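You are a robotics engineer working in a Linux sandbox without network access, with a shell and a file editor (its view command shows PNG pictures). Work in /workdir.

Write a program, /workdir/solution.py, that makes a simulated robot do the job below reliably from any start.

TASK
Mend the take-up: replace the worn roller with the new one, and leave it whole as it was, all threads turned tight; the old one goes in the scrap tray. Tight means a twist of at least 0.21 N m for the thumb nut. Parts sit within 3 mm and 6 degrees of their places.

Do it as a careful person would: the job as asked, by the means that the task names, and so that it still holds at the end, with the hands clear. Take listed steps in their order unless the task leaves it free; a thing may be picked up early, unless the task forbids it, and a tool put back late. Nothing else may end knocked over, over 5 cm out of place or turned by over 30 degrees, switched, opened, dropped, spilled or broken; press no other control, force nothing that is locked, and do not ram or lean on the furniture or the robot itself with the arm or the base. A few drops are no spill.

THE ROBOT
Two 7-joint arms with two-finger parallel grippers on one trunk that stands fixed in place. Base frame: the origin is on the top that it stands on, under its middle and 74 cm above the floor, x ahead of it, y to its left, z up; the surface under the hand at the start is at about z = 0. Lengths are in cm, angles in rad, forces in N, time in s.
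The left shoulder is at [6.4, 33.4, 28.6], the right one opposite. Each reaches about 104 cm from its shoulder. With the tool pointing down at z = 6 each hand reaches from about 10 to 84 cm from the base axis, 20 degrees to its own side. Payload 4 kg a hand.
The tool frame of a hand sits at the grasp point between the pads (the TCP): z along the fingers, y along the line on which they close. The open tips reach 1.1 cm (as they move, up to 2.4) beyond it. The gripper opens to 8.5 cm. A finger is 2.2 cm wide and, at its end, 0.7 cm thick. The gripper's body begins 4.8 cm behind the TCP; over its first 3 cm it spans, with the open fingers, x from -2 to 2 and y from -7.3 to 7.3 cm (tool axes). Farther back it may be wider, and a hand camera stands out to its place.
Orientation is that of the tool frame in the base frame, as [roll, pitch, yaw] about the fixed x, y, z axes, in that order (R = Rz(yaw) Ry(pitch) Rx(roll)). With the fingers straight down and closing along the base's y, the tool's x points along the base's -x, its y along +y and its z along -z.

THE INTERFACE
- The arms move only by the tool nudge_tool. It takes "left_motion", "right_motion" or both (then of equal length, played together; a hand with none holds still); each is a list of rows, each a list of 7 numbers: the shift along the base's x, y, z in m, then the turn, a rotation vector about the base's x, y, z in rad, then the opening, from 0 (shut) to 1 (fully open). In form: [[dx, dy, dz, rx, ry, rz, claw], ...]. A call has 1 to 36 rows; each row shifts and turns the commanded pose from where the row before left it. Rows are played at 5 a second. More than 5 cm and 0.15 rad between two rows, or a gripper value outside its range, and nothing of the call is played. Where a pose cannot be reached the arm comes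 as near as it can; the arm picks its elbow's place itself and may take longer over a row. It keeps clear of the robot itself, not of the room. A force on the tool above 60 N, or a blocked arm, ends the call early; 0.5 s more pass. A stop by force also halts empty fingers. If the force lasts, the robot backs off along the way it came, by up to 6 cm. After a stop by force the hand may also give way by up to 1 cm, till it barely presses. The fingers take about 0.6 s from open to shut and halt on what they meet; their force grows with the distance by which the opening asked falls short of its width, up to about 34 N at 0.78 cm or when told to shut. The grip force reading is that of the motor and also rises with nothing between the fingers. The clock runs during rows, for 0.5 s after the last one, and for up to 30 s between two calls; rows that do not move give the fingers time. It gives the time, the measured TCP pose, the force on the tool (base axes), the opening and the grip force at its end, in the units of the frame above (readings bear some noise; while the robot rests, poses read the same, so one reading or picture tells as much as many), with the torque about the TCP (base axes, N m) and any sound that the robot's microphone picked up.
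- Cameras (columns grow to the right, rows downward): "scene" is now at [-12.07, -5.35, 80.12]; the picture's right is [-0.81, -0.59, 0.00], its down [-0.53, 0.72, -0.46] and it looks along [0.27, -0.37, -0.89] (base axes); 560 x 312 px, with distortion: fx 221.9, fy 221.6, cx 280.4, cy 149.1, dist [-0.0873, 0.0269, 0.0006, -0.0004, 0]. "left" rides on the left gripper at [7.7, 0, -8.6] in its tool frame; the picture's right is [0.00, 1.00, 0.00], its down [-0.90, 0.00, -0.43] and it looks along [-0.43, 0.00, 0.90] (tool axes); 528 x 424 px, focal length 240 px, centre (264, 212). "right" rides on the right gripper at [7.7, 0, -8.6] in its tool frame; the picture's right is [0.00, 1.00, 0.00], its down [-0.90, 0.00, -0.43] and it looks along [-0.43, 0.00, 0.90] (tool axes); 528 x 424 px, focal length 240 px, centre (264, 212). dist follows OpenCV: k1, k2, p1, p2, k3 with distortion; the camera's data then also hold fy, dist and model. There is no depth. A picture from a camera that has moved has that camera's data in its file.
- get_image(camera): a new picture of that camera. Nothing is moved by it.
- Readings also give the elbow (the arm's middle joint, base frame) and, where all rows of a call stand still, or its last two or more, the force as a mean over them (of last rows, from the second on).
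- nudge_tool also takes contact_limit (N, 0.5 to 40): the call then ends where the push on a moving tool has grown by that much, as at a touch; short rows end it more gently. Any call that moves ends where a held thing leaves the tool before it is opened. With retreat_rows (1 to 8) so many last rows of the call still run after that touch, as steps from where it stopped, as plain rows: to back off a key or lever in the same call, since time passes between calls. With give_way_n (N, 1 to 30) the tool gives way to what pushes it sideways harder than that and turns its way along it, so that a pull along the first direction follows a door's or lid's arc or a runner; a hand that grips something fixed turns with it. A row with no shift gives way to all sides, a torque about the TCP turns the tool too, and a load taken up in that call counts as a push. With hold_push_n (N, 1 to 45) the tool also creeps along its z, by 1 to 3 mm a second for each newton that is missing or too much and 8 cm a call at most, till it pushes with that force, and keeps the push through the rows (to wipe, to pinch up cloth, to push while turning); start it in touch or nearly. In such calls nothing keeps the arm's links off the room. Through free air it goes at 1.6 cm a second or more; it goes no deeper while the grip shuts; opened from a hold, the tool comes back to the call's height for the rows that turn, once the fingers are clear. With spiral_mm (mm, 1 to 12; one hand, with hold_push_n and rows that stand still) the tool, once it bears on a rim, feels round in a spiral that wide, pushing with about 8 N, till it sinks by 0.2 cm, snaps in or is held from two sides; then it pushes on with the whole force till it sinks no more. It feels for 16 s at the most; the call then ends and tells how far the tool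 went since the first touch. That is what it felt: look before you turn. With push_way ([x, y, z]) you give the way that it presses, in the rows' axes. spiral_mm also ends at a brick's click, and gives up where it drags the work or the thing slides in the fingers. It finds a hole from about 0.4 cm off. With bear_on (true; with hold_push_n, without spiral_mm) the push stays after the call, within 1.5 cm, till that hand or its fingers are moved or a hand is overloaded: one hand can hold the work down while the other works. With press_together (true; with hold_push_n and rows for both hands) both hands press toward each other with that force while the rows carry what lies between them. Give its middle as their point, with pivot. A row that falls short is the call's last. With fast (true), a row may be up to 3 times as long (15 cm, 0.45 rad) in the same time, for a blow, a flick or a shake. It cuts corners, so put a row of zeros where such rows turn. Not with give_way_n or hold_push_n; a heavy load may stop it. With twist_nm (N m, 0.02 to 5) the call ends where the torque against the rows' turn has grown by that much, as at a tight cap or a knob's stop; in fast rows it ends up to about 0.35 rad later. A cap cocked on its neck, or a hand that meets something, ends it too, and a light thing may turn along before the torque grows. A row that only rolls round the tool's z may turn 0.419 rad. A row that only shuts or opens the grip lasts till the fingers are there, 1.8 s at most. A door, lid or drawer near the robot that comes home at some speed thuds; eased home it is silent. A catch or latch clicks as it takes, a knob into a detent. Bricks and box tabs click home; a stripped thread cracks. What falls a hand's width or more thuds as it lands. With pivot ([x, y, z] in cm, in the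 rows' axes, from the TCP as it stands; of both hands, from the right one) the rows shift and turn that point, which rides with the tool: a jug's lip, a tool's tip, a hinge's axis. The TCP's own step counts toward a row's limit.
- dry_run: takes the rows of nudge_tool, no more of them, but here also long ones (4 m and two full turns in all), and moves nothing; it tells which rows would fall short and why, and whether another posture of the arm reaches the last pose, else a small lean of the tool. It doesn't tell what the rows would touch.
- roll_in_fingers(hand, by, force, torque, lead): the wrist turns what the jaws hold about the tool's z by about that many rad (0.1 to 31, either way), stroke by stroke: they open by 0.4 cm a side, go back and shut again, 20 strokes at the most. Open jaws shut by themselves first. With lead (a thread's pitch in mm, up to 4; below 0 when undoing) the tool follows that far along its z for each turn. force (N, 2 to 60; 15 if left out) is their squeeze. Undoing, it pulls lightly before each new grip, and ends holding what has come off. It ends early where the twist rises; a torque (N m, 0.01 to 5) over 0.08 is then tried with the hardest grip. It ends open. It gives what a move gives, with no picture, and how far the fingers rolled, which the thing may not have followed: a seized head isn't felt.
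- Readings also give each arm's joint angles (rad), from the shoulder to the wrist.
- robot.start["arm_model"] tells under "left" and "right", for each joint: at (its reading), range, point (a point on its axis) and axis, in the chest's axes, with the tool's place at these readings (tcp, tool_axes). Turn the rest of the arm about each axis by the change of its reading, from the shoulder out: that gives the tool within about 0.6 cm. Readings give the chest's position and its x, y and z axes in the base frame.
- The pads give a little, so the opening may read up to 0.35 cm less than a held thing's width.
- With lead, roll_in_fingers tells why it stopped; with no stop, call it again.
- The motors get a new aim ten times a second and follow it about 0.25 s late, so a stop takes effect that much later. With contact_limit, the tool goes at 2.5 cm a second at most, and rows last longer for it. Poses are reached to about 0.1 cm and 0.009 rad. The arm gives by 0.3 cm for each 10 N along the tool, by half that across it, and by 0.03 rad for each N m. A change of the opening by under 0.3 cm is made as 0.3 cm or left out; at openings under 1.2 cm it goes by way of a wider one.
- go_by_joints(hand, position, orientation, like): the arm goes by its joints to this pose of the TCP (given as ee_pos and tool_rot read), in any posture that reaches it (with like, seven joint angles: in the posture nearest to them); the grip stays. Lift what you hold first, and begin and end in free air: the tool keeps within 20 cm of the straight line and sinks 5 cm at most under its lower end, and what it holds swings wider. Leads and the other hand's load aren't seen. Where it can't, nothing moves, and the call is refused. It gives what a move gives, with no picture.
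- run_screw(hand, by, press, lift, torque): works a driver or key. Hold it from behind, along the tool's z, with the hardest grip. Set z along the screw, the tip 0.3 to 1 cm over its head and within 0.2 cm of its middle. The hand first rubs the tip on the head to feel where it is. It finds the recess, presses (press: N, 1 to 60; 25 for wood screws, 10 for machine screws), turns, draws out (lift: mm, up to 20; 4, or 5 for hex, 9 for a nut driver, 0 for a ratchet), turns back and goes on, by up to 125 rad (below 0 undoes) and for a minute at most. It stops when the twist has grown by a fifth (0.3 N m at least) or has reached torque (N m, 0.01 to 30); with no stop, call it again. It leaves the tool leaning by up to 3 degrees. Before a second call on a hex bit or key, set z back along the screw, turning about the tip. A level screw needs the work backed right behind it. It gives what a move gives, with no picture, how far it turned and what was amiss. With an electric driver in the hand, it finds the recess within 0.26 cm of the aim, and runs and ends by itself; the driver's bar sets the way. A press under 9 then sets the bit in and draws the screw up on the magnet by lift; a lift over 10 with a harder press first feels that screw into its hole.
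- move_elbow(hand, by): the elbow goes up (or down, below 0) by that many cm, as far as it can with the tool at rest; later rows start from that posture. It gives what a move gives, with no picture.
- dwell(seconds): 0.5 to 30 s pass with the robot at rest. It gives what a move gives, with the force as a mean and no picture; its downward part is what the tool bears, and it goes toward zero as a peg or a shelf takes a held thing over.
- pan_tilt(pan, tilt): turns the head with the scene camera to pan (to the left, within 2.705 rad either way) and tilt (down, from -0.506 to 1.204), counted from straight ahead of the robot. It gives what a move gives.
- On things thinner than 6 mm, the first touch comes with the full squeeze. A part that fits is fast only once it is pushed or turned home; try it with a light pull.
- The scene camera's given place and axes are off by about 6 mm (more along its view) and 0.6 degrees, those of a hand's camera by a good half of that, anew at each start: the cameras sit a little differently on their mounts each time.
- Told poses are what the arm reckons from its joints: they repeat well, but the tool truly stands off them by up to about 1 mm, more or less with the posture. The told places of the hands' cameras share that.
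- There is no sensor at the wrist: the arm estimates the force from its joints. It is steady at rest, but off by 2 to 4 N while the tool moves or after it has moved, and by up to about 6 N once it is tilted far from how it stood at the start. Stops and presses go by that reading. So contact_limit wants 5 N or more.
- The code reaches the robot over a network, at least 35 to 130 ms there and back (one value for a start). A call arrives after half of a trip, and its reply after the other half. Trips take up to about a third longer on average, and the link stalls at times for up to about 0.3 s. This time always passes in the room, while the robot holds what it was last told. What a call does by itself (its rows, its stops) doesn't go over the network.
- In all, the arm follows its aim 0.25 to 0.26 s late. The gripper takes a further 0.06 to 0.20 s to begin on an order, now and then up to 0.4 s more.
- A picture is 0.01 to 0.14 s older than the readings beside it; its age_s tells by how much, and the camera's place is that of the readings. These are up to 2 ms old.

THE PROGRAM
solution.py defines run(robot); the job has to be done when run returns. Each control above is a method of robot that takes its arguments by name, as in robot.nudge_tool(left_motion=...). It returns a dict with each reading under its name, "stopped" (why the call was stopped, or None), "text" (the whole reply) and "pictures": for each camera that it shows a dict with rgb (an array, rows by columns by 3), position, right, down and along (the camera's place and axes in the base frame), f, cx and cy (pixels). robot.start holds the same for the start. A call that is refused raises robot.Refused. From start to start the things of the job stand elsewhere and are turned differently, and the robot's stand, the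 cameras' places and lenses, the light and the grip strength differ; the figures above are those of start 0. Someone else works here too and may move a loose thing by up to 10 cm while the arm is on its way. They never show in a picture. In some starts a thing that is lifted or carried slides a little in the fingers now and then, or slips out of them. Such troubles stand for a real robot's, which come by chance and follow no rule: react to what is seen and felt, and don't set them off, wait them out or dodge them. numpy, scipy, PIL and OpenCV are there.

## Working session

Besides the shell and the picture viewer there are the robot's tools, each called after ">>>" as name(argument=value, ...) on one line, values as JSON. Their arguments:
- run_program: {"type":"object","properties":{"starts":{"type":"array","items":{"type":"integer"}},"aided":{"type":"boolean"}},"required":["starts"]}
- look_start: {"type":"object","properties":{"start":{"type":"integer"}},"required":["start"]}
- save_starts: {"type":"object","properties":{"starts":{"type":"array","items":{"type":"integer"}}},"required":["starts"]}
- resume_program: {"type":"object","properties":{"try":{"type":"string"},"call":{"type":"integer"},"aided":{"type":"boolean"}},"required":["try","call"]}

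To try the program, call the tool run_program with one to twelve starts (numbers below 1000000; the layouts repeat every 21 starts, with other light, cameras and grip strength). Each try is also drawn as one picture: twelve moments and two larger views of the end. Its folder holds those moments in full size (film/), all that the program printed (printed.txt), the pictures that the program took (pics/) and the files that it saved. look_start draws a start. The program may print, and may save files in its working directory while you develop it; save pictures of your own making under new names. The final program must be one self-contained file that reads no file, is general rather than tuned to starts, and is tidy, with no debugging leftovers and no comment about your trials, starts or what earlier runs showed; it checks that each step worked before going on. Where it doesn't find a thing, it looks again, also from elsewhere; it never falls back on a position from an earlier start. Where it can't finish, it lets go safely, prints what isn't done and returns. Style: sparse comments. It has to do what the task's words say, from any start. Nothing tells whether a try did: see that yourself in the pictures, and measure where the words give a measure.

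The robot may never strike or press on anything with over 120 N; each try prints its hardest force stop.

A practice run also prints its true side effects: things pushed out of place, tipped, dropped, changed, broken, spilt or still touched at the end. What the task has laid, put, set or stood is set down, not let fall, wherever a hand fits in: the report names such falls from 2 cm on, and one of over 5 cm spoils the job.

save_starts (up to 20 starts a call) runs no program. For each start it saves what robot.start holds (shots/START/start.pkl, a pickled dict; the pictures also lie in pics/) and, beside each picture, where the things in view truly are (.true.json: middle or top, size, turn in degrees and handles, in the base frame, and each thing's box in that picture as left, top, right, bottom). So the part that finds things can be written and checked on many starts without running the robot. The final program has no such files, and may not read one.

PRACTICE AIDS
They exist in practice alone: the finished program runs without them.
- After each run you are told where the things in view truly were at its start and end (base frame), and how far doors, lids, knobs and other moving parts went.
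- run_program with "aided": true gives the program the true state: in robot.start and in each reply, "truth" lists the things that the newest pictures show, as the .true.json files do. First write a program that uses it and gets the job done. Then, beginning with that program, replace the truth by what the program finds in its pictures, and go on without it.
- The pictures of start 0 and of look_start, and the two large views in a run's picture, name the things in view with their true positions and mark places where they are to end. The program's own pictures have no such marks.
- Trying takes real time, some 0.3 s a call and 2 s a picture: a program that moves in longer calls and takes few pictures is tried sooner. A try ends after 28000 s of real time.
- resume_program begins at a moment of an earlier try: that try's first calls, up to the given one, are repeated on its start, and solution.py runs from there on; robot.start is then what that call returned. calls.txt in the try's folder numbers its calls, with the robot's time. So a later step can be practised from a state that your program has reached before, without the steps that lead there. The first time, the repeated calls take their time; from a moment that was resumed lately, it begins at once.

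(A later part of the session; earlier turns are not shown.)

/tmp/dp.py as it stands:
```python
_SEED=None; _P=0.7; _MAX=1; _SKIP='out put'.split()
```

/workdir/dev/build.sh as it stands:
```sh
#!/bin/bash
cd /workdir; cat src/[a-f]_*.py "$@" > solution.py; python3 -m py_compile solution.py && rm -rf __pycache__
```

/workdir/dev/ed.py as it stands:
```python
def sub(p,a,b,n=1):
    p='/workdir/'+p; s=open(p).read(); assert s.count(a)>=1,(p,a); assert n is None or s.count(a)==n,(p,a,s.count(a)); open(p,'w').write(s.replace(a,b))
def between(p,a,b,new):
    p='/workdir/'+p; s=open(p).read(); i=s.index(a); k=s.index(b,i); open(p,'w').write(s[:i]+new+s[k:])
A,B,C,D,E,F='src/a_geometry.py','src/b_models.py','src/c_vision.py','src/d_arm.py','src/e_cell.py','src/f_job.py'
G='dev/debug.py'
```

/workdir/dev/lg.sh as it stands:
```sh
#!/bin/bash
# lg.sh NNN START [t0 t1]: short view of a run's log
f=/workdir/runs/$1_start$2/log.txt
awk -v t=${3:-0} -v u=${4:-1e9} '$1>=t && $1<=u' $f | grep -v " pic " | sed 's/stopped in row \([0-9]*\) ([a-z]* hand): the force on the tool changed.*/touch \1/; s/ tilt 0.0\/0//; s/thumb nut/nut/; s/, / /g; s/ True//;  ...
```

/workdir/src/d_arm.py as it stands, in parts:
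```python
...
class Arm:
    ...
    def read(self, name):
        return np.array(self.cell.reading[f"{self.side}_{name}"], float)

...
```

>>> run_program(starts=[399,400,402,404,405,408,410,411,413,414,415,416], aided=true)

```text
start 399: the program ran to its end; ended at 1147 s after 628 calls; force stops 0; side effects: none; picture: runs/047_start399/film.png
truly, at the start (base frame, cm): take-up frame middle [11.8, -16.6, 6.5], turned -62.0 degrees; new roller middle [35.6, -47.1, 2.1], turned -80.0 degrees; steel roller middle [11.8, -16.6, 7.9], turned -62.0 degrees; bridge bar middle [11.8, -16.6, 10.7], turned -62.0 degrees; thumb nut middle [8.3, -10.0, 12.4], turned -62.0 degrees; thumb nut middle [15.2, -23.3, 12.4], turned -62.0 degrees; worn roller middle [11.8, -16.6, 3.7], turned -62.0 degrees; scrap tray top [47.2, -39.0, 0.4], turned -45.0 degrees; take-up leaflet middle [46.7, -7.3, 13.3], turned -41.0 degrees; scrap tray middle [47.2, -39.0, 1.4], turned -45.0 degrees
truly, at the end (base frame, cm): take-up frame middle [11.8, -16.6, 6.5], turned -63.0 degrees; new roller middle [11.9, -16.7, 3.7], turned -63.0 degrees; steel roller middle [11.8, -16.7, 7.9], turned -63.0 degrees; bridge bar middle [11.8, -16.6, 10.7], turned -63.0 degrees; thumb nut middle [8.4, -9.9, 12.4], turned -54.0 degrees; thumb nut middle [15.2, -23.3, 12.4], turned -148.0 degrees; worn roller middle [47.2, -39.0, 2.5], turned -45.0 degrees; scrap tray top [47.2, -39.0, 0.4], turned -45.0 degrees; take-up leaflet middle [46.7, -7.3, 13.3], turned -41.0 degrees; scrap tray middle [47.2, -39.0, 1.4], turned -45.0 degrees
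683 Trying again: the bridge bar is not where it was.
1141 The take-up is mended.

start 400: the program ran to its end; ended at 1082 s after 579 calls; force stops 0; side effects: none; picture: runs/047_start400/film.png
truly, at the start (base frame, cm): take-up frame middle [8.8, -15.3, 6.5], turned -60.0 degrees; new roller middle [32.7, -40.2, 2.1], turned -53.0 degrees; steel roller middle [8.8, -15.3, 7.9], turned -60.0 degrees; bridge bar middle [8.8, -15.3, 10.7], turned -60.0 degrees; thumb nut middle [5.1, -8.7, 12.4], turned -60.0 degrees; thumb nut middle [12.6, -21.8, 12.4], turned -60.0 degrees; worn roller middle [8.8, -15.3, 3.7], turned -60.0 degrees; scrap tray top [47.2, -39.0, 0.4], turned -45.0 degrees; take-up leaflet middle [36.6, -3.3, 13.3], turned -47.0 degrees; scrap tray middle [47.2, -39.0, 1.4], turned -45.0 degrees
truly, at the end (base frame, cm): take-up frame middle [8.9, -15.2, 6.5], turned -60.0 degrees; new roller middle [8.8, -15.3, 3.7], turned -61.0 degrees; steel roller middle [8.9, -15.3, 7.9], turned -60.0 degrees; bridge bar middle [8.8, -15.2, 10.7], turned -61.0 degrees; thumb nut middle [5.2, -8.7, 12.4], turned 15.0 degrees; thumb nut middle [12.6, -21.8, 12.4], turned -21.0 degrees; worn roller middle [47.2, -39.0, 2.5], turned -45.0 degrees; scrap tray top [47.2, -39.0, 0.4], turned -45.0 degrees; take-up leaflet middle [36.6, -3.3, 13.3], turned -47.0 degrees; scrap tray middle [47.2, -39.0, 1.4], turned -45.0 degrees
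634 Trying again: the bridge bar slipped out of the fingers.
1076 The take-up is mended.

start 402: the program ran to its end; ended at 1121 s after 551 calls; force stops 0; side effects: none; picture: runs/047_start402/film.png
truly, at the start (base frame, cm): take-up frame middle [12.5, -17.0, 6.5], turned -17.0 degrees; new roller middle [25.0, -54.7, 2.1], turned -37.0 degrees; steel roller middle [12.5, -17.0, 7.9], turned -17.0 degrees; bridge bar middle [12.5, -17.0, 10.7], turned -17.0 degrees; thumb nut middle [5.3, -14.7, 12.4], turned -17.0 degrees; thumb nut middle [19.7, -19.2, 12.4], turned -17.0 degrees; worn roller middle [12.5, -17.0, 3.7], turned -17.0 degrees; scrap tray top [47.2, -39.0, 0.4], turned -45.0 degrees; take-up leaflet middle [48.5, -5.9, 13.3], turned -50.0 degrees; scrap tray middle [47.2, -39.0, 1.4], turned -45.0 degrees
truly, at the end (base frame, cm): take-up frame middle [12.5, -17.0, 6.5], turned -17.0 degrees; new roller middle [12.6, -17.0, 3.7], turned -17.0 degrees; steel roller middle [12.6, -17.0, 7.9], turned -17.0 degrees; bridge bar middle [12.6, -17.0, 10.7], turned -18.0 degrees; thumb nut middle [5.4, -14.7, 12.4], turned 1.0 degrees; thumb nut middle [19.7, -19.2, 12.4], turned -99.0 degrees; worn roller middle [47.2, -39.1, 2.5], turned -45.0 degrees; scrap tray top [47.2, -39.0, 0.4], turned -45.0 degrees; take-up leaflet middle [48.5, -5.9, 13.3], turned -50.0 degrees; scrap tray middle [47.2, -39.0, 1.4], turned -45.0 degrees
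587 Trying again: the new roller slipped out of the fingers.
920 Trying again: the first thumb nut is not where it was.
1116 The take-up is mended.

start 404: the program ran to its end; ended at 1382 s after 684 calls; force stops 0; side effects: none; picture: runs/047_start404/film.png
truly, at the start (base frame, cm): take-up frame middle [14.5, -19.7, 6.5], turned -65.0 degrees; new roller middle [31.3, -46.5, 2.1], turned -20.0 degrees; steel roller middle [14.5, -19.7, 7.9], turned -65.0 degrees; bridge bar middle [14.5, -19.7, 10.7], turned -65.0 degrees; thumb nut middle [11.4, -12.9, 12.4], turned -65.0 degrees; thumb nut middle [17.6, -26.5, 12.4], turned -65.0 degrees; worn roller middle [14.5, -19.7, 3.7], turned -65.0 degrees; scrap tray top [47.2, -39.0, 0.4], turned -45.0 degrees; take-up leaflet middle [48.0, -5.5, 13.3], turned -39.0 degrees; scrap tray middle [47.2, -39.0, 1.4], turned -45.0 degrees
truly, at the end (base frame, cm): take-up frame middle [14.5, -19.7, 6.5], turned -66.0 degrees; new roller middle [14.5, -19.7, 3.7], turned -66.0 degrees; steel roller middle [14.6, -19.7, 7.9], turned -65.0 degrees; bridge bar middle [14.5, -19.7, 10.7], turned -65.0 degrees; thumb nut middle [11.4, -12.9, 12.4], turned -103.0 degrees; thumb nut middle [17.7, -26.6, 12.4], turned -88.0 degrees; worn roller middle [47.2, -38.9, 2.5], turned -45.0 degrees; scrap tray top [47.2, -39.0, 0.4], turned -45.0 degrees; take-up leaflet middle [48.0, -5.5, 13.3], turned -39.0 degrees
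369 Trying again: the second thumb nut slipped out of the fingers.
solution.py:1886: RuntimeWarning: invalid value encountered in arccos
  return "at %s err %s yaw %.1f tilt %.1f/%s" % (_r(W[:3, 3], 1), _r(d), np.degrees(wrap(heading(W) - np.radians(o["yaw"]), t.period)), np.degrees(np.arccos(min(1, W[2, 2]))), o.get("tilt"))
840 Trying again: the second thumb nut did not stay where it was put.
961 Trying again: the second thumb nut slipped out of the fingers.
1378 The take-up is mended.

start 405: the program ran to its end; ended at 1096 s after 565 calls; force stops 0; side effects: none; picture: runs/047_start405/film.png
truly, at the start (base frame, cm): take-up frame middle [12.8, -19.1, 6.5], turned -56.0 degrees; new roller middle [20.9, -42.7, 2.1], turned -65.0 degrees; steel roller middle [12.8, -19.1, 7.9], turned -56.0 degrees; bridge bar middle [12.8, -19.1, 10.7], turned -56.0 degrees; thumb nut middle [8.6, -12.9, 12.4], turned -56.0 degrees; thumb nut middle [17.0, -25.3, 12.4], turned -56.0 degrees; worn roller middle [12.8, -19.1, 3.7], turned -56.0 degrees; scrap tray top [47.2, -39.0, 0.4], turned -45.0 degrees; take-up leaflet middle [51.6, -18.4, 13.3], turned -48.0 degrees; scrap tray middle [47.2, -39.0, 1.4], turned -45.0 degrees
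truly, at the end (base frame, cm): take-up frame middle [12.8, -19.1, 6.5], turned -56.0 degrees; new roller middle [12.8, -19.1, 3.7], turned -56.0 degrees; steel roller middle [12.9, -19.1, 7.9], turned -56.0 degrees; bridge bar middle [12.8, -19.1, 10.7], turned -56.0 degrees; thumb nut middle [8.6, -12.9, 12.4], turned 81.0 degrees; thumb nut middle [17.0, -25.3, 12.4], turned 63.0 degrees; worn roller middle [47.4, -39.1, 2.5], turned 135.0 degrees; scrap tray top [47.2, -39.0, 0.4], turned -45.0 degrees; take-up leaflet middle [51.6, -18.4, 13.3], turned -48.0 degrees
529 Trying again: the worn roller is not where it was.
1090 The take-up is mended.

start 408: the program ran to its end; ended at 1164 s after 550 calls; force stops 0; side effects: none; picture: runs/047_start408/film.png
truly, at the start (base frame, cm): take-up frame middle [14.8, -18.3, 6.5], turned -35.0 degrees; new roller middle [29.5, -49.3, 2.1], turned -33.0 degrees; steel roller middle [14.8, -18.3, 7.9], turned -35.0 degrees; bridge bar middle [14.8, -18.3, 10.7], turned -35.0 degrees; thumb nut middle [8.7, -14.0, 12.4], turned -35.0 degrees; thumb nut middle [20.9, -22.7, 12.4], turned -35.0 degrees; worn roller middle [14.8, -18.3, 3.7], turned -35.0 degrees; scrap tray top [47.2, -39.0, 0.4], turned -45.0 degrees; take-up leaflet middle [43.3, -7.5, 13.3], turned -38.0 degrees; scrap tray middle [47.2, -39.0, 1.4], turned -45.0 degrees
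truly, at the end (base frame, cm): take-up frame middle [14.8, -18.3, 6.5], turned -36.0 degrees; new roller middle [14.8, -18.4, 3.7], turned -36.0 degrees; steel roller middle [14.8, -18.3, 7.9], turned -35.0 degrees; bridge bar middle [14.8, -18.4, 10.7], turned -36.0 degrees; thumb nut middle [8.7, -13.9, 12.4], turned 161.0 degrees; thumb nut middle [20.9, -22.7, 12.4], turned 45.0 degrees; worn roller middle [47.2, -39.0, 2.5], turned 135.0 degrees; scrap tray top [47.2, -39.0, 0.4], turned -45.0 degrees; take-up leaflet middle [43.3, -7.5, 13.3], turned -38.0 degrees
384 Trying again: the bridge bar slipped out of the fingers.
510 Trying again: the worn roller is not where it was.
547 Trying again: the worn roller slipped out of the fingers.
632 Trying again: the new roller slipped out of the fingers.
1158 The take-up is mended.

start 410: the program ran to its end; ended at 1031 s after 489 calls; force stops 0; side effects: none; picture: runs/047_start410/film.png
truly, at the start (base frame, cm): take-up frame middle [15.0, -19.7, 6.5], turned -49.0 degrees; new roller middle [22.7, -42.8, 2.1], turned -26.0 degrees; steel roller middle [15.0, -19.7, 7.9], turned -49.0 degrees; bridge bar middle [15.0, -19.7, 10.7], turned -49.0 degrees; thumb nut middle [10.1, -14.0, 12.4], turned -49.0 degrees; thumb nut middle [19.9, -25.4, 12.4], turned -49.0 degrees; worn roller middle [15.0, -19.7, 3.7], turned -49.0 degrees; scrap tray top [47.2, -39.0, 0.4], turned -45.0 degrees; take-up leaflet middle [45.1, -4.8, 13.3], turned -48.0 degrees; scrap tray middle [47.2, -39.0, 1.4], turned -45.0 degrees
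truly, at the end (base frame, cm): take-up frame middle [15.0, -19.7, 6.5], turned -49.0 degrees; new roller middle [14.9, -19.7, 3.7], turned -49.0 degrees; steel roller middle [15.0, -19.7, 7.9], turned -49.0 degrees; bridge bar middle [15.0, -19.7, 10.7], turned -49.0 degrees; thumb nut middle [10.1, -14.0, 12.4], turned 53.0 degrees; thumb nut middle [19.9, -25.4, 12.4], turned 53.0 degrees; worn roller middle [47.3, -39.0, 2.5], turned -45.0 degrees; scrap tray top [47.2, -39.0, 0.4], turned -45.0 degrees; take-up leaflet middle [45.1, -4.8, 13.3], turned -48.0 degrees
1026 The take-up is mended.

start 411: the program ran to its end; ended at 1051 s after 506 calls; force stops 0; side effects: none; picture: runs/047_start411/film.png
truly, at the start (base frame, cm): take-up frame middle [14.1, -17.8, 6.5], turned -32.0 degrees; new roller middle [21.0, -48.5, 2.1], turned -62.0 degrees; steel roller middle [14.1, -17.8, 7.9], turned -32.0 degrees; bridge bar middle [14.1, -17.8, 10.7], turned -32.0 degrees; thumb nut middle [7.7, -13.9, 12.4], turned -32.0 degrees; thumb nut middle [20.5, -21.8, 12.4], turned -32.0 degrees; scrap tray top [47.2, -39.0, 0.4], turned -45.0 degrees; take-up leaflet middle [45.4, -8.4, 13.3], turned -52.0 degrees; scrap tray middle [47.2, -39.0, 1.4], turned -45.0 degrees
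truly, at the end (base frame, cm): take-up frame middle [14.1, -17.8, 6.5], turned -32.0 degrees; new roller middle [14.1, -17.9, 3.7], turned -32.0 degrees; steel roller middle [14.0, -17.8, 7.9], turned -32.0 degrees; bridge bar middle [14.1, -17.8, 10.7], turned -32.0 degrees; thumb nut middle [7.7, -13.9, 12.4], turned 11.0 degrees; thumb nut middle [20.5, -21.8, 12.4], turned 72.0 degrees; worn roller middle [47.3, -38.9, 2.5], turned -45.0 degrees; scrap tray top [47.2, -39.0, 0.4], turned -45.0 degrees; take-up leaflet middle [45.4, -8.4, 13.3], turned -52.0 degrees
1046 The take-up is mended.

start 413: the program ran to its end; ended at 1122 s after 524 calls; force stops 0; side effects: none; picture: runs/047_start413/film.png
truly, at the start (base frame, cm): take-up frame middle [11.6, -16.1, 6.5], turned -13.0 degrees; new roller middle [35.3, -47.3, 2.1], turned -24.0 degrees; steel roller middle [11.6, -16.1, 7.9], turned -13.0 degrees; bridge bar middle [11.6, -16.1, 10.7], turned -13.0 degrees; thumb nut middle [4.3, -14.4, 12.4], turned -13.0 degrees; thumb nut middle [18.9, -17.9, 12.4], turned -13.0 degrees; scrap tray top [47.2, -39.0, 0.4], turned -45.0 degrees; take-up leaflet middle [31.9, -6.3, 13.3], turned -45.0 degrees; scrap tray middle [47.2, -39.0, 1.4], turned -45.0 degrees
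truly, at the end (base frame, cm): take-up frame middle [11.6, -16.1, 6.5], turned -14.0 degrees; new roller middle [11.5, -16.1, 3.7], turned -14.0 degrees; steel roller middle [11.7, -16.1, 7.9], turned -14.0 degrees; bridge bar middle [11.6, -16.2, 10.7], turned -14.0 degrees; thumb nut middle [4.3, -14.3, 12.4], turned 95.0 degrees; thumb nut middle [18.9, -17.9, 12.4], turned 97.0 degrees; worn roller middle [47.2, -39.0, 2.5], turned -45.0 degrees; scrap tray top [47.2, -39.0, 0.4], turned -45.0 degrees; take-up leaflet middle [31.9, -6.3, 13.3], turned -45.0 degrees
462 Trying again: the worn roller slipped out of the fingers.
674 Trying again: the steel roller is not where it was.
1117 The take-up is mended.

start 414: the program ran to its end; ended at 1196 s after 599 calls; force stops 0; side effects: none; picture: runs/047_start414/film.png
truly, at the start (base frame, cm): take-up frame middle [11.5, -18.8, 6.5], turned -49.0 degrees; new roller middle [20.9, -50.2, 2.1], turned -65.0 degrees; steel roller middle [11.5, -18.8, 7.9], turned -49.0 degrees; bridge bar middle [11.5, -18.8, 10.7], turned -49.0 degrees; thumb nut middle [6.6, -13.1, 12.4], turned -49.0 degrees; thumb nut middle [16.3, -24.5, 12.4], turned -49.0 degrees; worn roller middle [11.5, -18.8, 3.7], turned -49.0 degrees; scrap tray top [47.2, -39.0, 0.4], turned -45.0 degrees; take-up leaflet middle [51.1, -14.2, 13.3], turned -50.0 degrees; scrap tray middle [47.2, -39.0, 1.4], turned -45.0 degrees
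truly, at the end (base frame, cm): take-up frame middle [11.5, -18.8, 6.5], turned -49.0 degrees; new roller middle [11.5, -18.9, 3.7], turned -49.0 degrees; steel roller middle [11.5, -18.8, 7.9], turned -49.0 degrees; bridge bar middle [11.5, -18.8, 10.7], turned -50.0 degrees; thumb nut middle [6.6, -13.1, 12.4], turned 64.0 degrees; thumb nut middle [16.4, -24.5, 12.4], turned -11.0 degrees; worn roller middle [47.3, -38.9, 2.5], turned -45.0 degrees; scrap tray top [47.2, -39.0, 0.4], turned -45.0 degrees; take-up leaflet middle [51.1, -14.2, 13.3], turned -50.0 degrees
1191 The take-up is mended.

start 415: the program ran to its end; ended at 1037 s after 495 calls; force stops 0; side effects: none; picture: runs/047_start415/film.png
truly, at the start (base frame, cm): take-up frame middle [14.3, -21.4, 6.5], turned -46.0 degrees; new roller middle [30.3, -48.4, 2.1], turned -37.0 degrees; steel roller middle [14.3, -21.4, 7.9], turned -46.0 degrees; bridge bar middle [14.3, -21.4, 10.7], turned -46.0 degrees; thumb nut middle [9.1, -16.0, 12.4], turned -46.0 degrees; thumb nut middle [19.6, -26.7, 12.4], turned -46.0 degrees; worn roller middle [14.3, -21.4, 3.7], turned -46.0 degrees; scrap tray top [47.2, -39.0, 0.4], turned -45.0 degrees; take-up leaflet middle [34.7, -2.6, 13.3], turned -44.0 degrees; scrap tray middle [47.2, -39.0, 1.4], turned -45.0 degrees
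truly, at the end (base frame, cm): take-up frame middle [14.4, -21.3, 6.5], turned -46.0 degrees; new roller middle [14.4, -21.4, 3.7], turned -46.0 degrees; steel roller middle [14.4, -21.3, 7.9], turned -46.0 degrees; bridge bar middle [14.4, -21.3, 10.7], turned -46.0 degrees; thumb nut middle [9.2, -15.9, 12.4], turned 55.0 degrees; thumb nut middle [19.6, -26.7, 12.4], turned 31.0 degrees; worn roller middle [47.2, -39.0, 2.5], turned -45.0 degrees; scrap tray top [47.2, -39.0, 0.4], turned -45.0 degrees; take-up leaflet middle [34.7, -2.6, 13.3], turned -44.0 degrees
1033 The take-up is mended.

start 416: the program ran to its end; ended at 1128 s after 585 calls; force stops 0; side effects: none; picture: runs/047_start416/film.png
truly, at the start (base frame, cm): take-up frame middle [9.1, -16.8, 6.5], turned -48.0 degrees; new roller middle [20.0, -48.1, 2.1], turned -78.0 degrees; steel roller middle [9.1, -16.8, 7.9], turned -48.0 degrees; bridge bar middle [9.1, -16.8, 10.7], turned -48.0 degrees; thumb nut middle [4.1, -11.2, 12.4], turned -48.0 degrees; thumb nut middle [14.1, -22.4, 12.4], turned -48.0 degrees; worn roller middle [9.1, -16.8, 3.7], turned -48.0 degrees; scrap tray top [47.2, -39.0, 0.4], turned -45.0 degrees; take-up leaflet middle [47.4, -5.1, 13.3], turned -48.0 degrees; scrap tray middle [47.2, -39.0, 1.4], turned -45.0 degrees
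truly, at the end (base frame, cm): take-up frame middle [9.2, -16.8, 6.5], turned -48.0 degrees; new roller middle [9.1, -16.8, 3.7], turned -48.0 degrees; steel roller middle [9.1, -16.8, 7.9], turned -48.0 degrees; bridge bar middle [9.2, -16.9, 10.7], turned -48.0 degrees; thumb nut middle [4.2, -11.2, 12.4], turned 61.0 degrees; thumb nut middle [14.2, -22.4, 12.4], turned 164.0 degrees; worn roller middle [47.3, -39.0, 2.5], turned 135.0 degrees; scrap tray top [47.2, -39.0, 0.4], turned -45.0 degrees; take-up leaflet middle [47.4, -5.1, 13.3], turned -48.0 degrees; scrap tray middle [47.2, -39.0, 1.4], turned -45.0 degrees
1122 The take-up is mended.
```

```bash
cd /workdir; for d in runs/04[467]_*; do echo "$(basename $d) dry=$(grep -c ' dry ' $d/log.txt) goF=$(grep -c 'go .* False' $d/log.txt) untw=$(grep -c UNTWIST $d/log.txt) lowF=$(grep -c 'lower False' $d/log.txt) traces=$(grep -c traces $d/log.txt) push=$(grep -c PUSH $d/log.txt) trackF=$(grep -c 'track .* False' $d/log.txt) calF=$(grep -c 'calibrated False' $d/log.txt)"; done | awk '{s=""; for(i=2;i<=NF;i++) if ($i !~ /=0$/) s=s" "$i; print $1 s}' | paste -sd';' | sed 's/_start/_/g'; dev/lg.sh 047 404 800 1010 | grep -v retire | cut -c1-140
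```

```text
044_109 traces=13 trackF=8;044_115;044_123;044_128 dry=1590 goF=21;044_130 traces=2 trackF=1;044_133 trackF=1;044_134;044_136;044_139 traces=2 trackF=4;044_144;044_145 traces=2 trackF=4;044_157 trackF=1;046_128 dry=6 untw=1 traces=4 trackF=3;046_218 untw=1;046_239 traces=2 trackF=2;046_250 traces=2 trackF=1;046_292 untw=1;046_313 traces=2;046_317 trackF=1;046_344 traces=2;046_359 trackF=1;046_365 lowF=2;047_399 traces=2 trackF=3;047_400 lowF=1 traces=2 trackF=2;047_402 traces=4 trackF=2;047_404 traces=11 trackF=5;047_405 traces=2 trackF=2;047_408 traces=8 trackF=3;047_410;047_411 trackF=1;047_413 lowF=1 traces=4 trackF=2;047_414 lowF=1;047_415;047_416 trackF=1
 808.7  track second nut L0.80 at [27.4 -16.7 1.1] err [-0.11 0.07 0.0] yaw 0.5 tilt nan/180 
 812.7  track second nut L0.82 at [27.4 -16.7 1.1] err [-0.06 0.07 0.0] yaw 0.5 tilt 180.0/180 
 820.1  lift 3.19 43.0
 828.2  track second nut False L0.53 at [14.0 10.0 3.7] err [-0.07 0.14 0.06] yaw 0.1 tilt 89.8/90 rel [0.17 0.0 1.95]
 836.1  lower [-0.02 -0.02 -0.3] [4.1 1.1 2.4]
 839.8  track second nut False L0.49 at [14.0 10.0 1.2] err [-0.12 0.08 -0.4] yaw 0.1 tilt 90.1/90 
 839.8 TROUBLE call 407 the second nut did not stay where it was put
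 839.8 PRINT Trying again: the second nut did not stay where it was put.
 843.2  track second nut False L0.44 at [14.0 10.0 1.2] err [-0.12 0.08 -0.4] yaw 0.1 tilt 90.1/90 
 843.2  traces ['0.57 [15.0 7.0 2.0] -0.2' '0.57 [15.0 8.0 2.0] -0.2' '0.39 [11.0 14.0 1.0] 1.0']
 861.5  traces ['0.81 [14.0 10.0 1.0] 0.0' '0.81 [14.0 10.0 2.0] -0.0' '0.81 [14.0 10.0 1.0] -0.0']
 872.5  traces ['0.89 [14.0 10.0 2.0] -0.0' '0.89 [14.0 10.0 2.0] -0.0' '0.89 [14.0 10.0 2.0] 0.0']
 872.5  HUNT second nut at [14.0 10.0 1.5] err [-0.11 0.06 -0.1] yaw 4.3 tilt 90.0/90  
 872.5 PLAN call 417 second nut right tilt 0.0 to [36.0 -14.0 1.5] None 1
 887.2 call 420  []
 896.8  track second nut L0.81 at [14.0 9.9 1.5] err [-0.08 -0.04 -0.11] yaw -2.8 tilt 90.0/90 
 900.9  track second nut L0.79 at [14.0 9.9 1.5] err [-0.06 -0.04 -0.11] yaw -0.2 tilt 90.0/90 
 909.4  lift 3.13 42.7
 916.8  track second nut L0.73 at [35.8 -14.1 3.6] err [-0.06 -0.08 -0.05] yaw -7.2 tilt 91.0/90 rel [0.28 0.08 1.36]
 922.7 call 438 touch 10
 925.5  lower [-0.0 0.03 0.01] [0.1 -0.9 1.8]
 929.2  track second nut L0.82 at [36.0 -14.0 1.5] err [-0.11 -0.1 -0.1] yaw -0.8 tilt 90.0/90 
 929.2 PLAN call 442 second nut left tilt 45.0 to [40.0 -18.0 1.1] None 1
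 943.3  track second nut L0.83 at [36.1 -13.9 1.5] err [0.0 -0.01 -0.11] yaw 0.8 tilt 90.0/90 
 948.5  track second nut L0.86 at [36.1 -13.9 1.5] err [-0.05 -0.04 -0.11] yaw 1.4 tilt 90.0/90 
 956.8  lift 3.13 42.6
 956.8 call 460 stopped in row 17 (left hand): the held thing left the tool[]
 960.7 TROUBLE call 460 the second nut slipped out of the fingers
 960.7 PRINT Trying again: the second nut slipped out of the fingers.
 964.6  track second nut False L0.15 at [36.8 -16.2 5.1] err [-0.57 2.22 4.04] yaw 17.6 tilt 45.7/0 
 964.6  traces ['0.87 [37.0 -18.0 1.0] 1.0' '0.87 [37.0 -18.0 1.0] 1.0' '0.87 [37.0 -18.0 1.0] 1.0']
 980.5  traces ['0.82 [37.0 -18.0 1.0] 1.0' '0.82 [37.0 -18.0 1.0] 1.0' '0.82 [37.0 -18.0 1.0] 1.0']
 980.5  HUNT second nut at [37.3 -18.4 1.1] err [-0.05 0.03 0.0] yaw 2.1  
 980.5 PLAN call 468 second nut left tilt 0.0 to [11.1 -12.9 13.3] take-up 
 997.0  track second nut L0.84 at [37.3 -18.4 1.1] err [-0.07 -0.0 0.0] yaw 2.1 
1001.2  track second nut L0.81 at [37.3 -18.4 1.1] err [-0.11 0.0 0.0] yaw 2.1 
1008.7  lift 3.19 42.9
```

```bash
cd /workdir; for d in 046_start365 047_start400 047_start413 047_start414; do echo == $d; grep -B7 -A7 'lower False' runs/$d/log.txt | grep -v " pic " | sed 's/stopped in row \([0-9]*\) ([a-z]* hand): the force on the tool changed.*/touch \1/; s/ tilt 0.0\/0//; s/thumb nut/nut/; s/, / /g; s/ True//' | grep -v "take-up L" | cut -c1-135; done
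```

```text
== 046_start365
 848.9  track first nut L0.90 at [17.2 -1.3 15.3] err [0.07 -0.2 -0.15] yaw -6.5 tilt 2.9/1 rel [-0.26 0.06 1.86 -0.0 0.0 -0.0]
 851.7  track first nut L0.90 at [16.9 -1.1 14.6] err [0.11 -0.18 -0.25] yaw -6.5 tilt 0.5/3 rel [-0.26 0.08 1.84 -0.0 0.0 -0.0]
 858.6 call 417 touch 5
 860.1 call 418 touch 4
 861.6  lower False [0.05 -0.06 0.42] [0.8 -1.5 1.6]
 864.5  track first nut L0.90 at [16.9 -1.1 14.5] err [0.09 -0.18 -0.2] yaw -6.5 tilt 0.4/3 rel [-0.25 0.09 1.84 -0.0 0.0 -0.0]
 866.2 call 424 touch 6
 868.1 call 425 touch 4
 869.5  lower False [0.06 0.01 0.53] [1.1 -1.1 1.7]
 872.4  track first nut L0.91 at [16.8 -1.0 14.5] err [0.04 -0.19 -0.18] yaw -7.0 tilt 0.4/3 rel [-0.26 0.05 1.84 -0.0 0.0 -0.0]
 874.2 call 431 touch 6
 875.9 call 432 touch 8
 878.1  lower [-0.01 -0.06 -0.35] [1.3 0.2 1.6]
== 047_start400
 714.0  track second nut L0.86 at [4.9 -8.8 15.4] err [-0.07 -0.0 -0.12] yaw -4.3 tilt 3.0/1 rel [-0.06 0.06 1.87 0.0 0.0 0.0]
 716.6  track second nut L0.80 at [5.1 -8.9 14.5] err [-0.08 -0.06 -0.07] yaw -4.3 tilt 1.0/3 rel [-0.03 0.06 1.82 0.0 0.0 0.0]
 722.2 call 393 touch 7
 724.1 call 394 touch 4
 725.6  lower False [-0.03 0.03 0.48] [-1.8 0.4 -0.2]
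 728.4  track second nut L0.80 at [5.1 -8.8 14.5] err [-0.1 -0.03 -0.07] yaw -3.7 tilt 0.5/4 rel [-0.01 0.09 1.81 0.0 0.0 0.0]
 728.4 call 399 touch 9
 731.6  lower [-0.0 0.05 -0.3] [1.0 1.2 1.0]
== 047_start413
 617.2  track new roller L0.67 at [11.6 -16.3 16.2] err [-0.01 -0.11 0.33] yaw -0.5 tilt 3.7/1 rel [-0.03 -0.06 1.97 0.0 0.0 -0.0]
 621.6  track new roller L0.71 at [11.5 -16.2 12.7] err [-0.02 -0.11 0.35] yaw -0.7 tilt 0.5/3 rel [0.02 -0.08 1.95 0.0 0.0 -0.0]
 625.0 call 285 touch 16
 628.8 call 286 touch 17
 632.8  lower False [0.05 0.0 0.5] [1.1 -0.6 -0.2]
 637.1  track new roller L0.87 at [11.6 -16.3 12.3] err [-0.01 -0.06 0.02] yaw -0.5 tilt 2.1/2 rel [0.07 -0.01 2.26 0.0 0.0 -0.0]
 641.6 call 295 touch 34
 649.0  lower [0.01 -0.02 -0.02] [0.6 -0.1 -2.0]
== 047_start414
 971.7  track first nut L0.83 at [16.3 -24.7 15.4] err [-0.03 -0.06 -0.09] yaw -9.2 tilt 1.9/1 rel [-0.11 0.07 1.79 0.0 0.0 -0.0]
 974.8  track first nut L0.84 at [16.3 -24.5 14.5] err [-0.1 -0.14 -0.12] yaw -9.1 tilt 0.6/3 rel [-0.14 0.06 1.81 0.0 0.0 -0.0]
 980.1 call 479 touch 7
 982.1 call 480 touch 6
 983.8  lower False [-0.05 0.01 0.47] [-0.2 1.9 1.5]
 986.9  track first nut L0.84 at [16.4 -24.5 14.5] err [-0.1 -0.11 -0.1] yaw -9.2 tilt 0.4/3 rel [-0.1 0.08 1.81 0.0 0.0 -0.0]
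 989.8 call 487 touch 11
 992.7  lower [-0.01 -0.02 -0.3] [0.5 -0.7 0.7]
```

```bash
cd /workdir; cat dev/dropbuild.sh; ls dev; cat dev/drop.py 2>/dev/null
```

```text
#!/bin/bash
# dropbuild.sh seed p max skipwords
echo "_SEED=None; _P=$2; _MAX=$3; _SKIP='$4'.split()" > /tmp/dp.py
/workdir/dev/build.sh dev/debug.py /tmp/dp.py dev/drop.py
ba.py
build.sh
debug.py
drop.py
dropbuild.sh
e1.py
e2.py
e3.py
e4.py
e5.py
e6.py
e7.py
e8.py
ed.py
lg.sh
lib0.py
meas.py
moved.py
offline.py
par.sh
pic.py
resume.sh
shapes_par.py
stands.py
t_drop.py
t_hand.py
t_like.py
t_map.py
t_moved.py
t_plan.py
t_spot.py
t_start.py
t_tumble.py
t_wall.py
top.py
up.py
vis0.py
x1.py
x10.py
x2.py
x3.py
x4.py
x5.py
x6.py
x7.py
x8.py
x9.py


# ---- practice only: let go of loads in mid-carry
import sys as _sys
_DR = np.random.default_rng(_SEED)
_DROPS = {}
_play = Arm.play
def _drop_play(self, rows, **o):
    f = _sys._getframe(1); who = f.f_code.co_name; up = f.f_back.f_code.co_name
    p = _P if who == "go" else _P * 0.03 if (who, up) == ("slide", "lift") else 0
    if self.load and len(rows) > 3 and _DR.random() < p and _DROPS.get((self.load.name, _K[0]), 0) < _MAX:
        _DROPS[self.load.name, _K[0]] = _DROPS.get((self.load.name, _K[0]), 0) + 1
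        k = int(_DR.integers(1, len(rows) - 1)); claw = (self.load.width + 1.5) / 8.5
        rows = rows[:k] + [r[:6] + [claw] for r in rows[k:k + 3]]
        part, self.load = self.load, None
        _play(self, rows, **o)
        self.load = part; log("DROP", part.name, who, k, "at", _r(part.where[:3, 3], 1))
        raise Setback(f"the {self.let_go().name} was dropped for practice")
    return _play(self, rows, **o)
Arm.play = _drop_play
_K = [0]
_wrap(Job, "persist", before=lambda *a: _K.__setitem__(0, _K[0] + 1))
_steps2 = Job.steps
Job.steps = lambda self: ((n, f) for n, f in _steps2(self) if not any(w in n for w in _SKIP))
```

```bash
cd /workdir; sed -i 's/who == "go"/who == "travel"/' dev/drop.py; python3 - <<'E'
exec(open('dev/ed.py').read())
sub(G,"np.arccos(min(1, W[2, 2]))","np.arccos(np.clip(W[2, 2], -1, 1))")
E
dev/dropbuild.sh 0 0.4 1 ""
```

```text
(no output)
```

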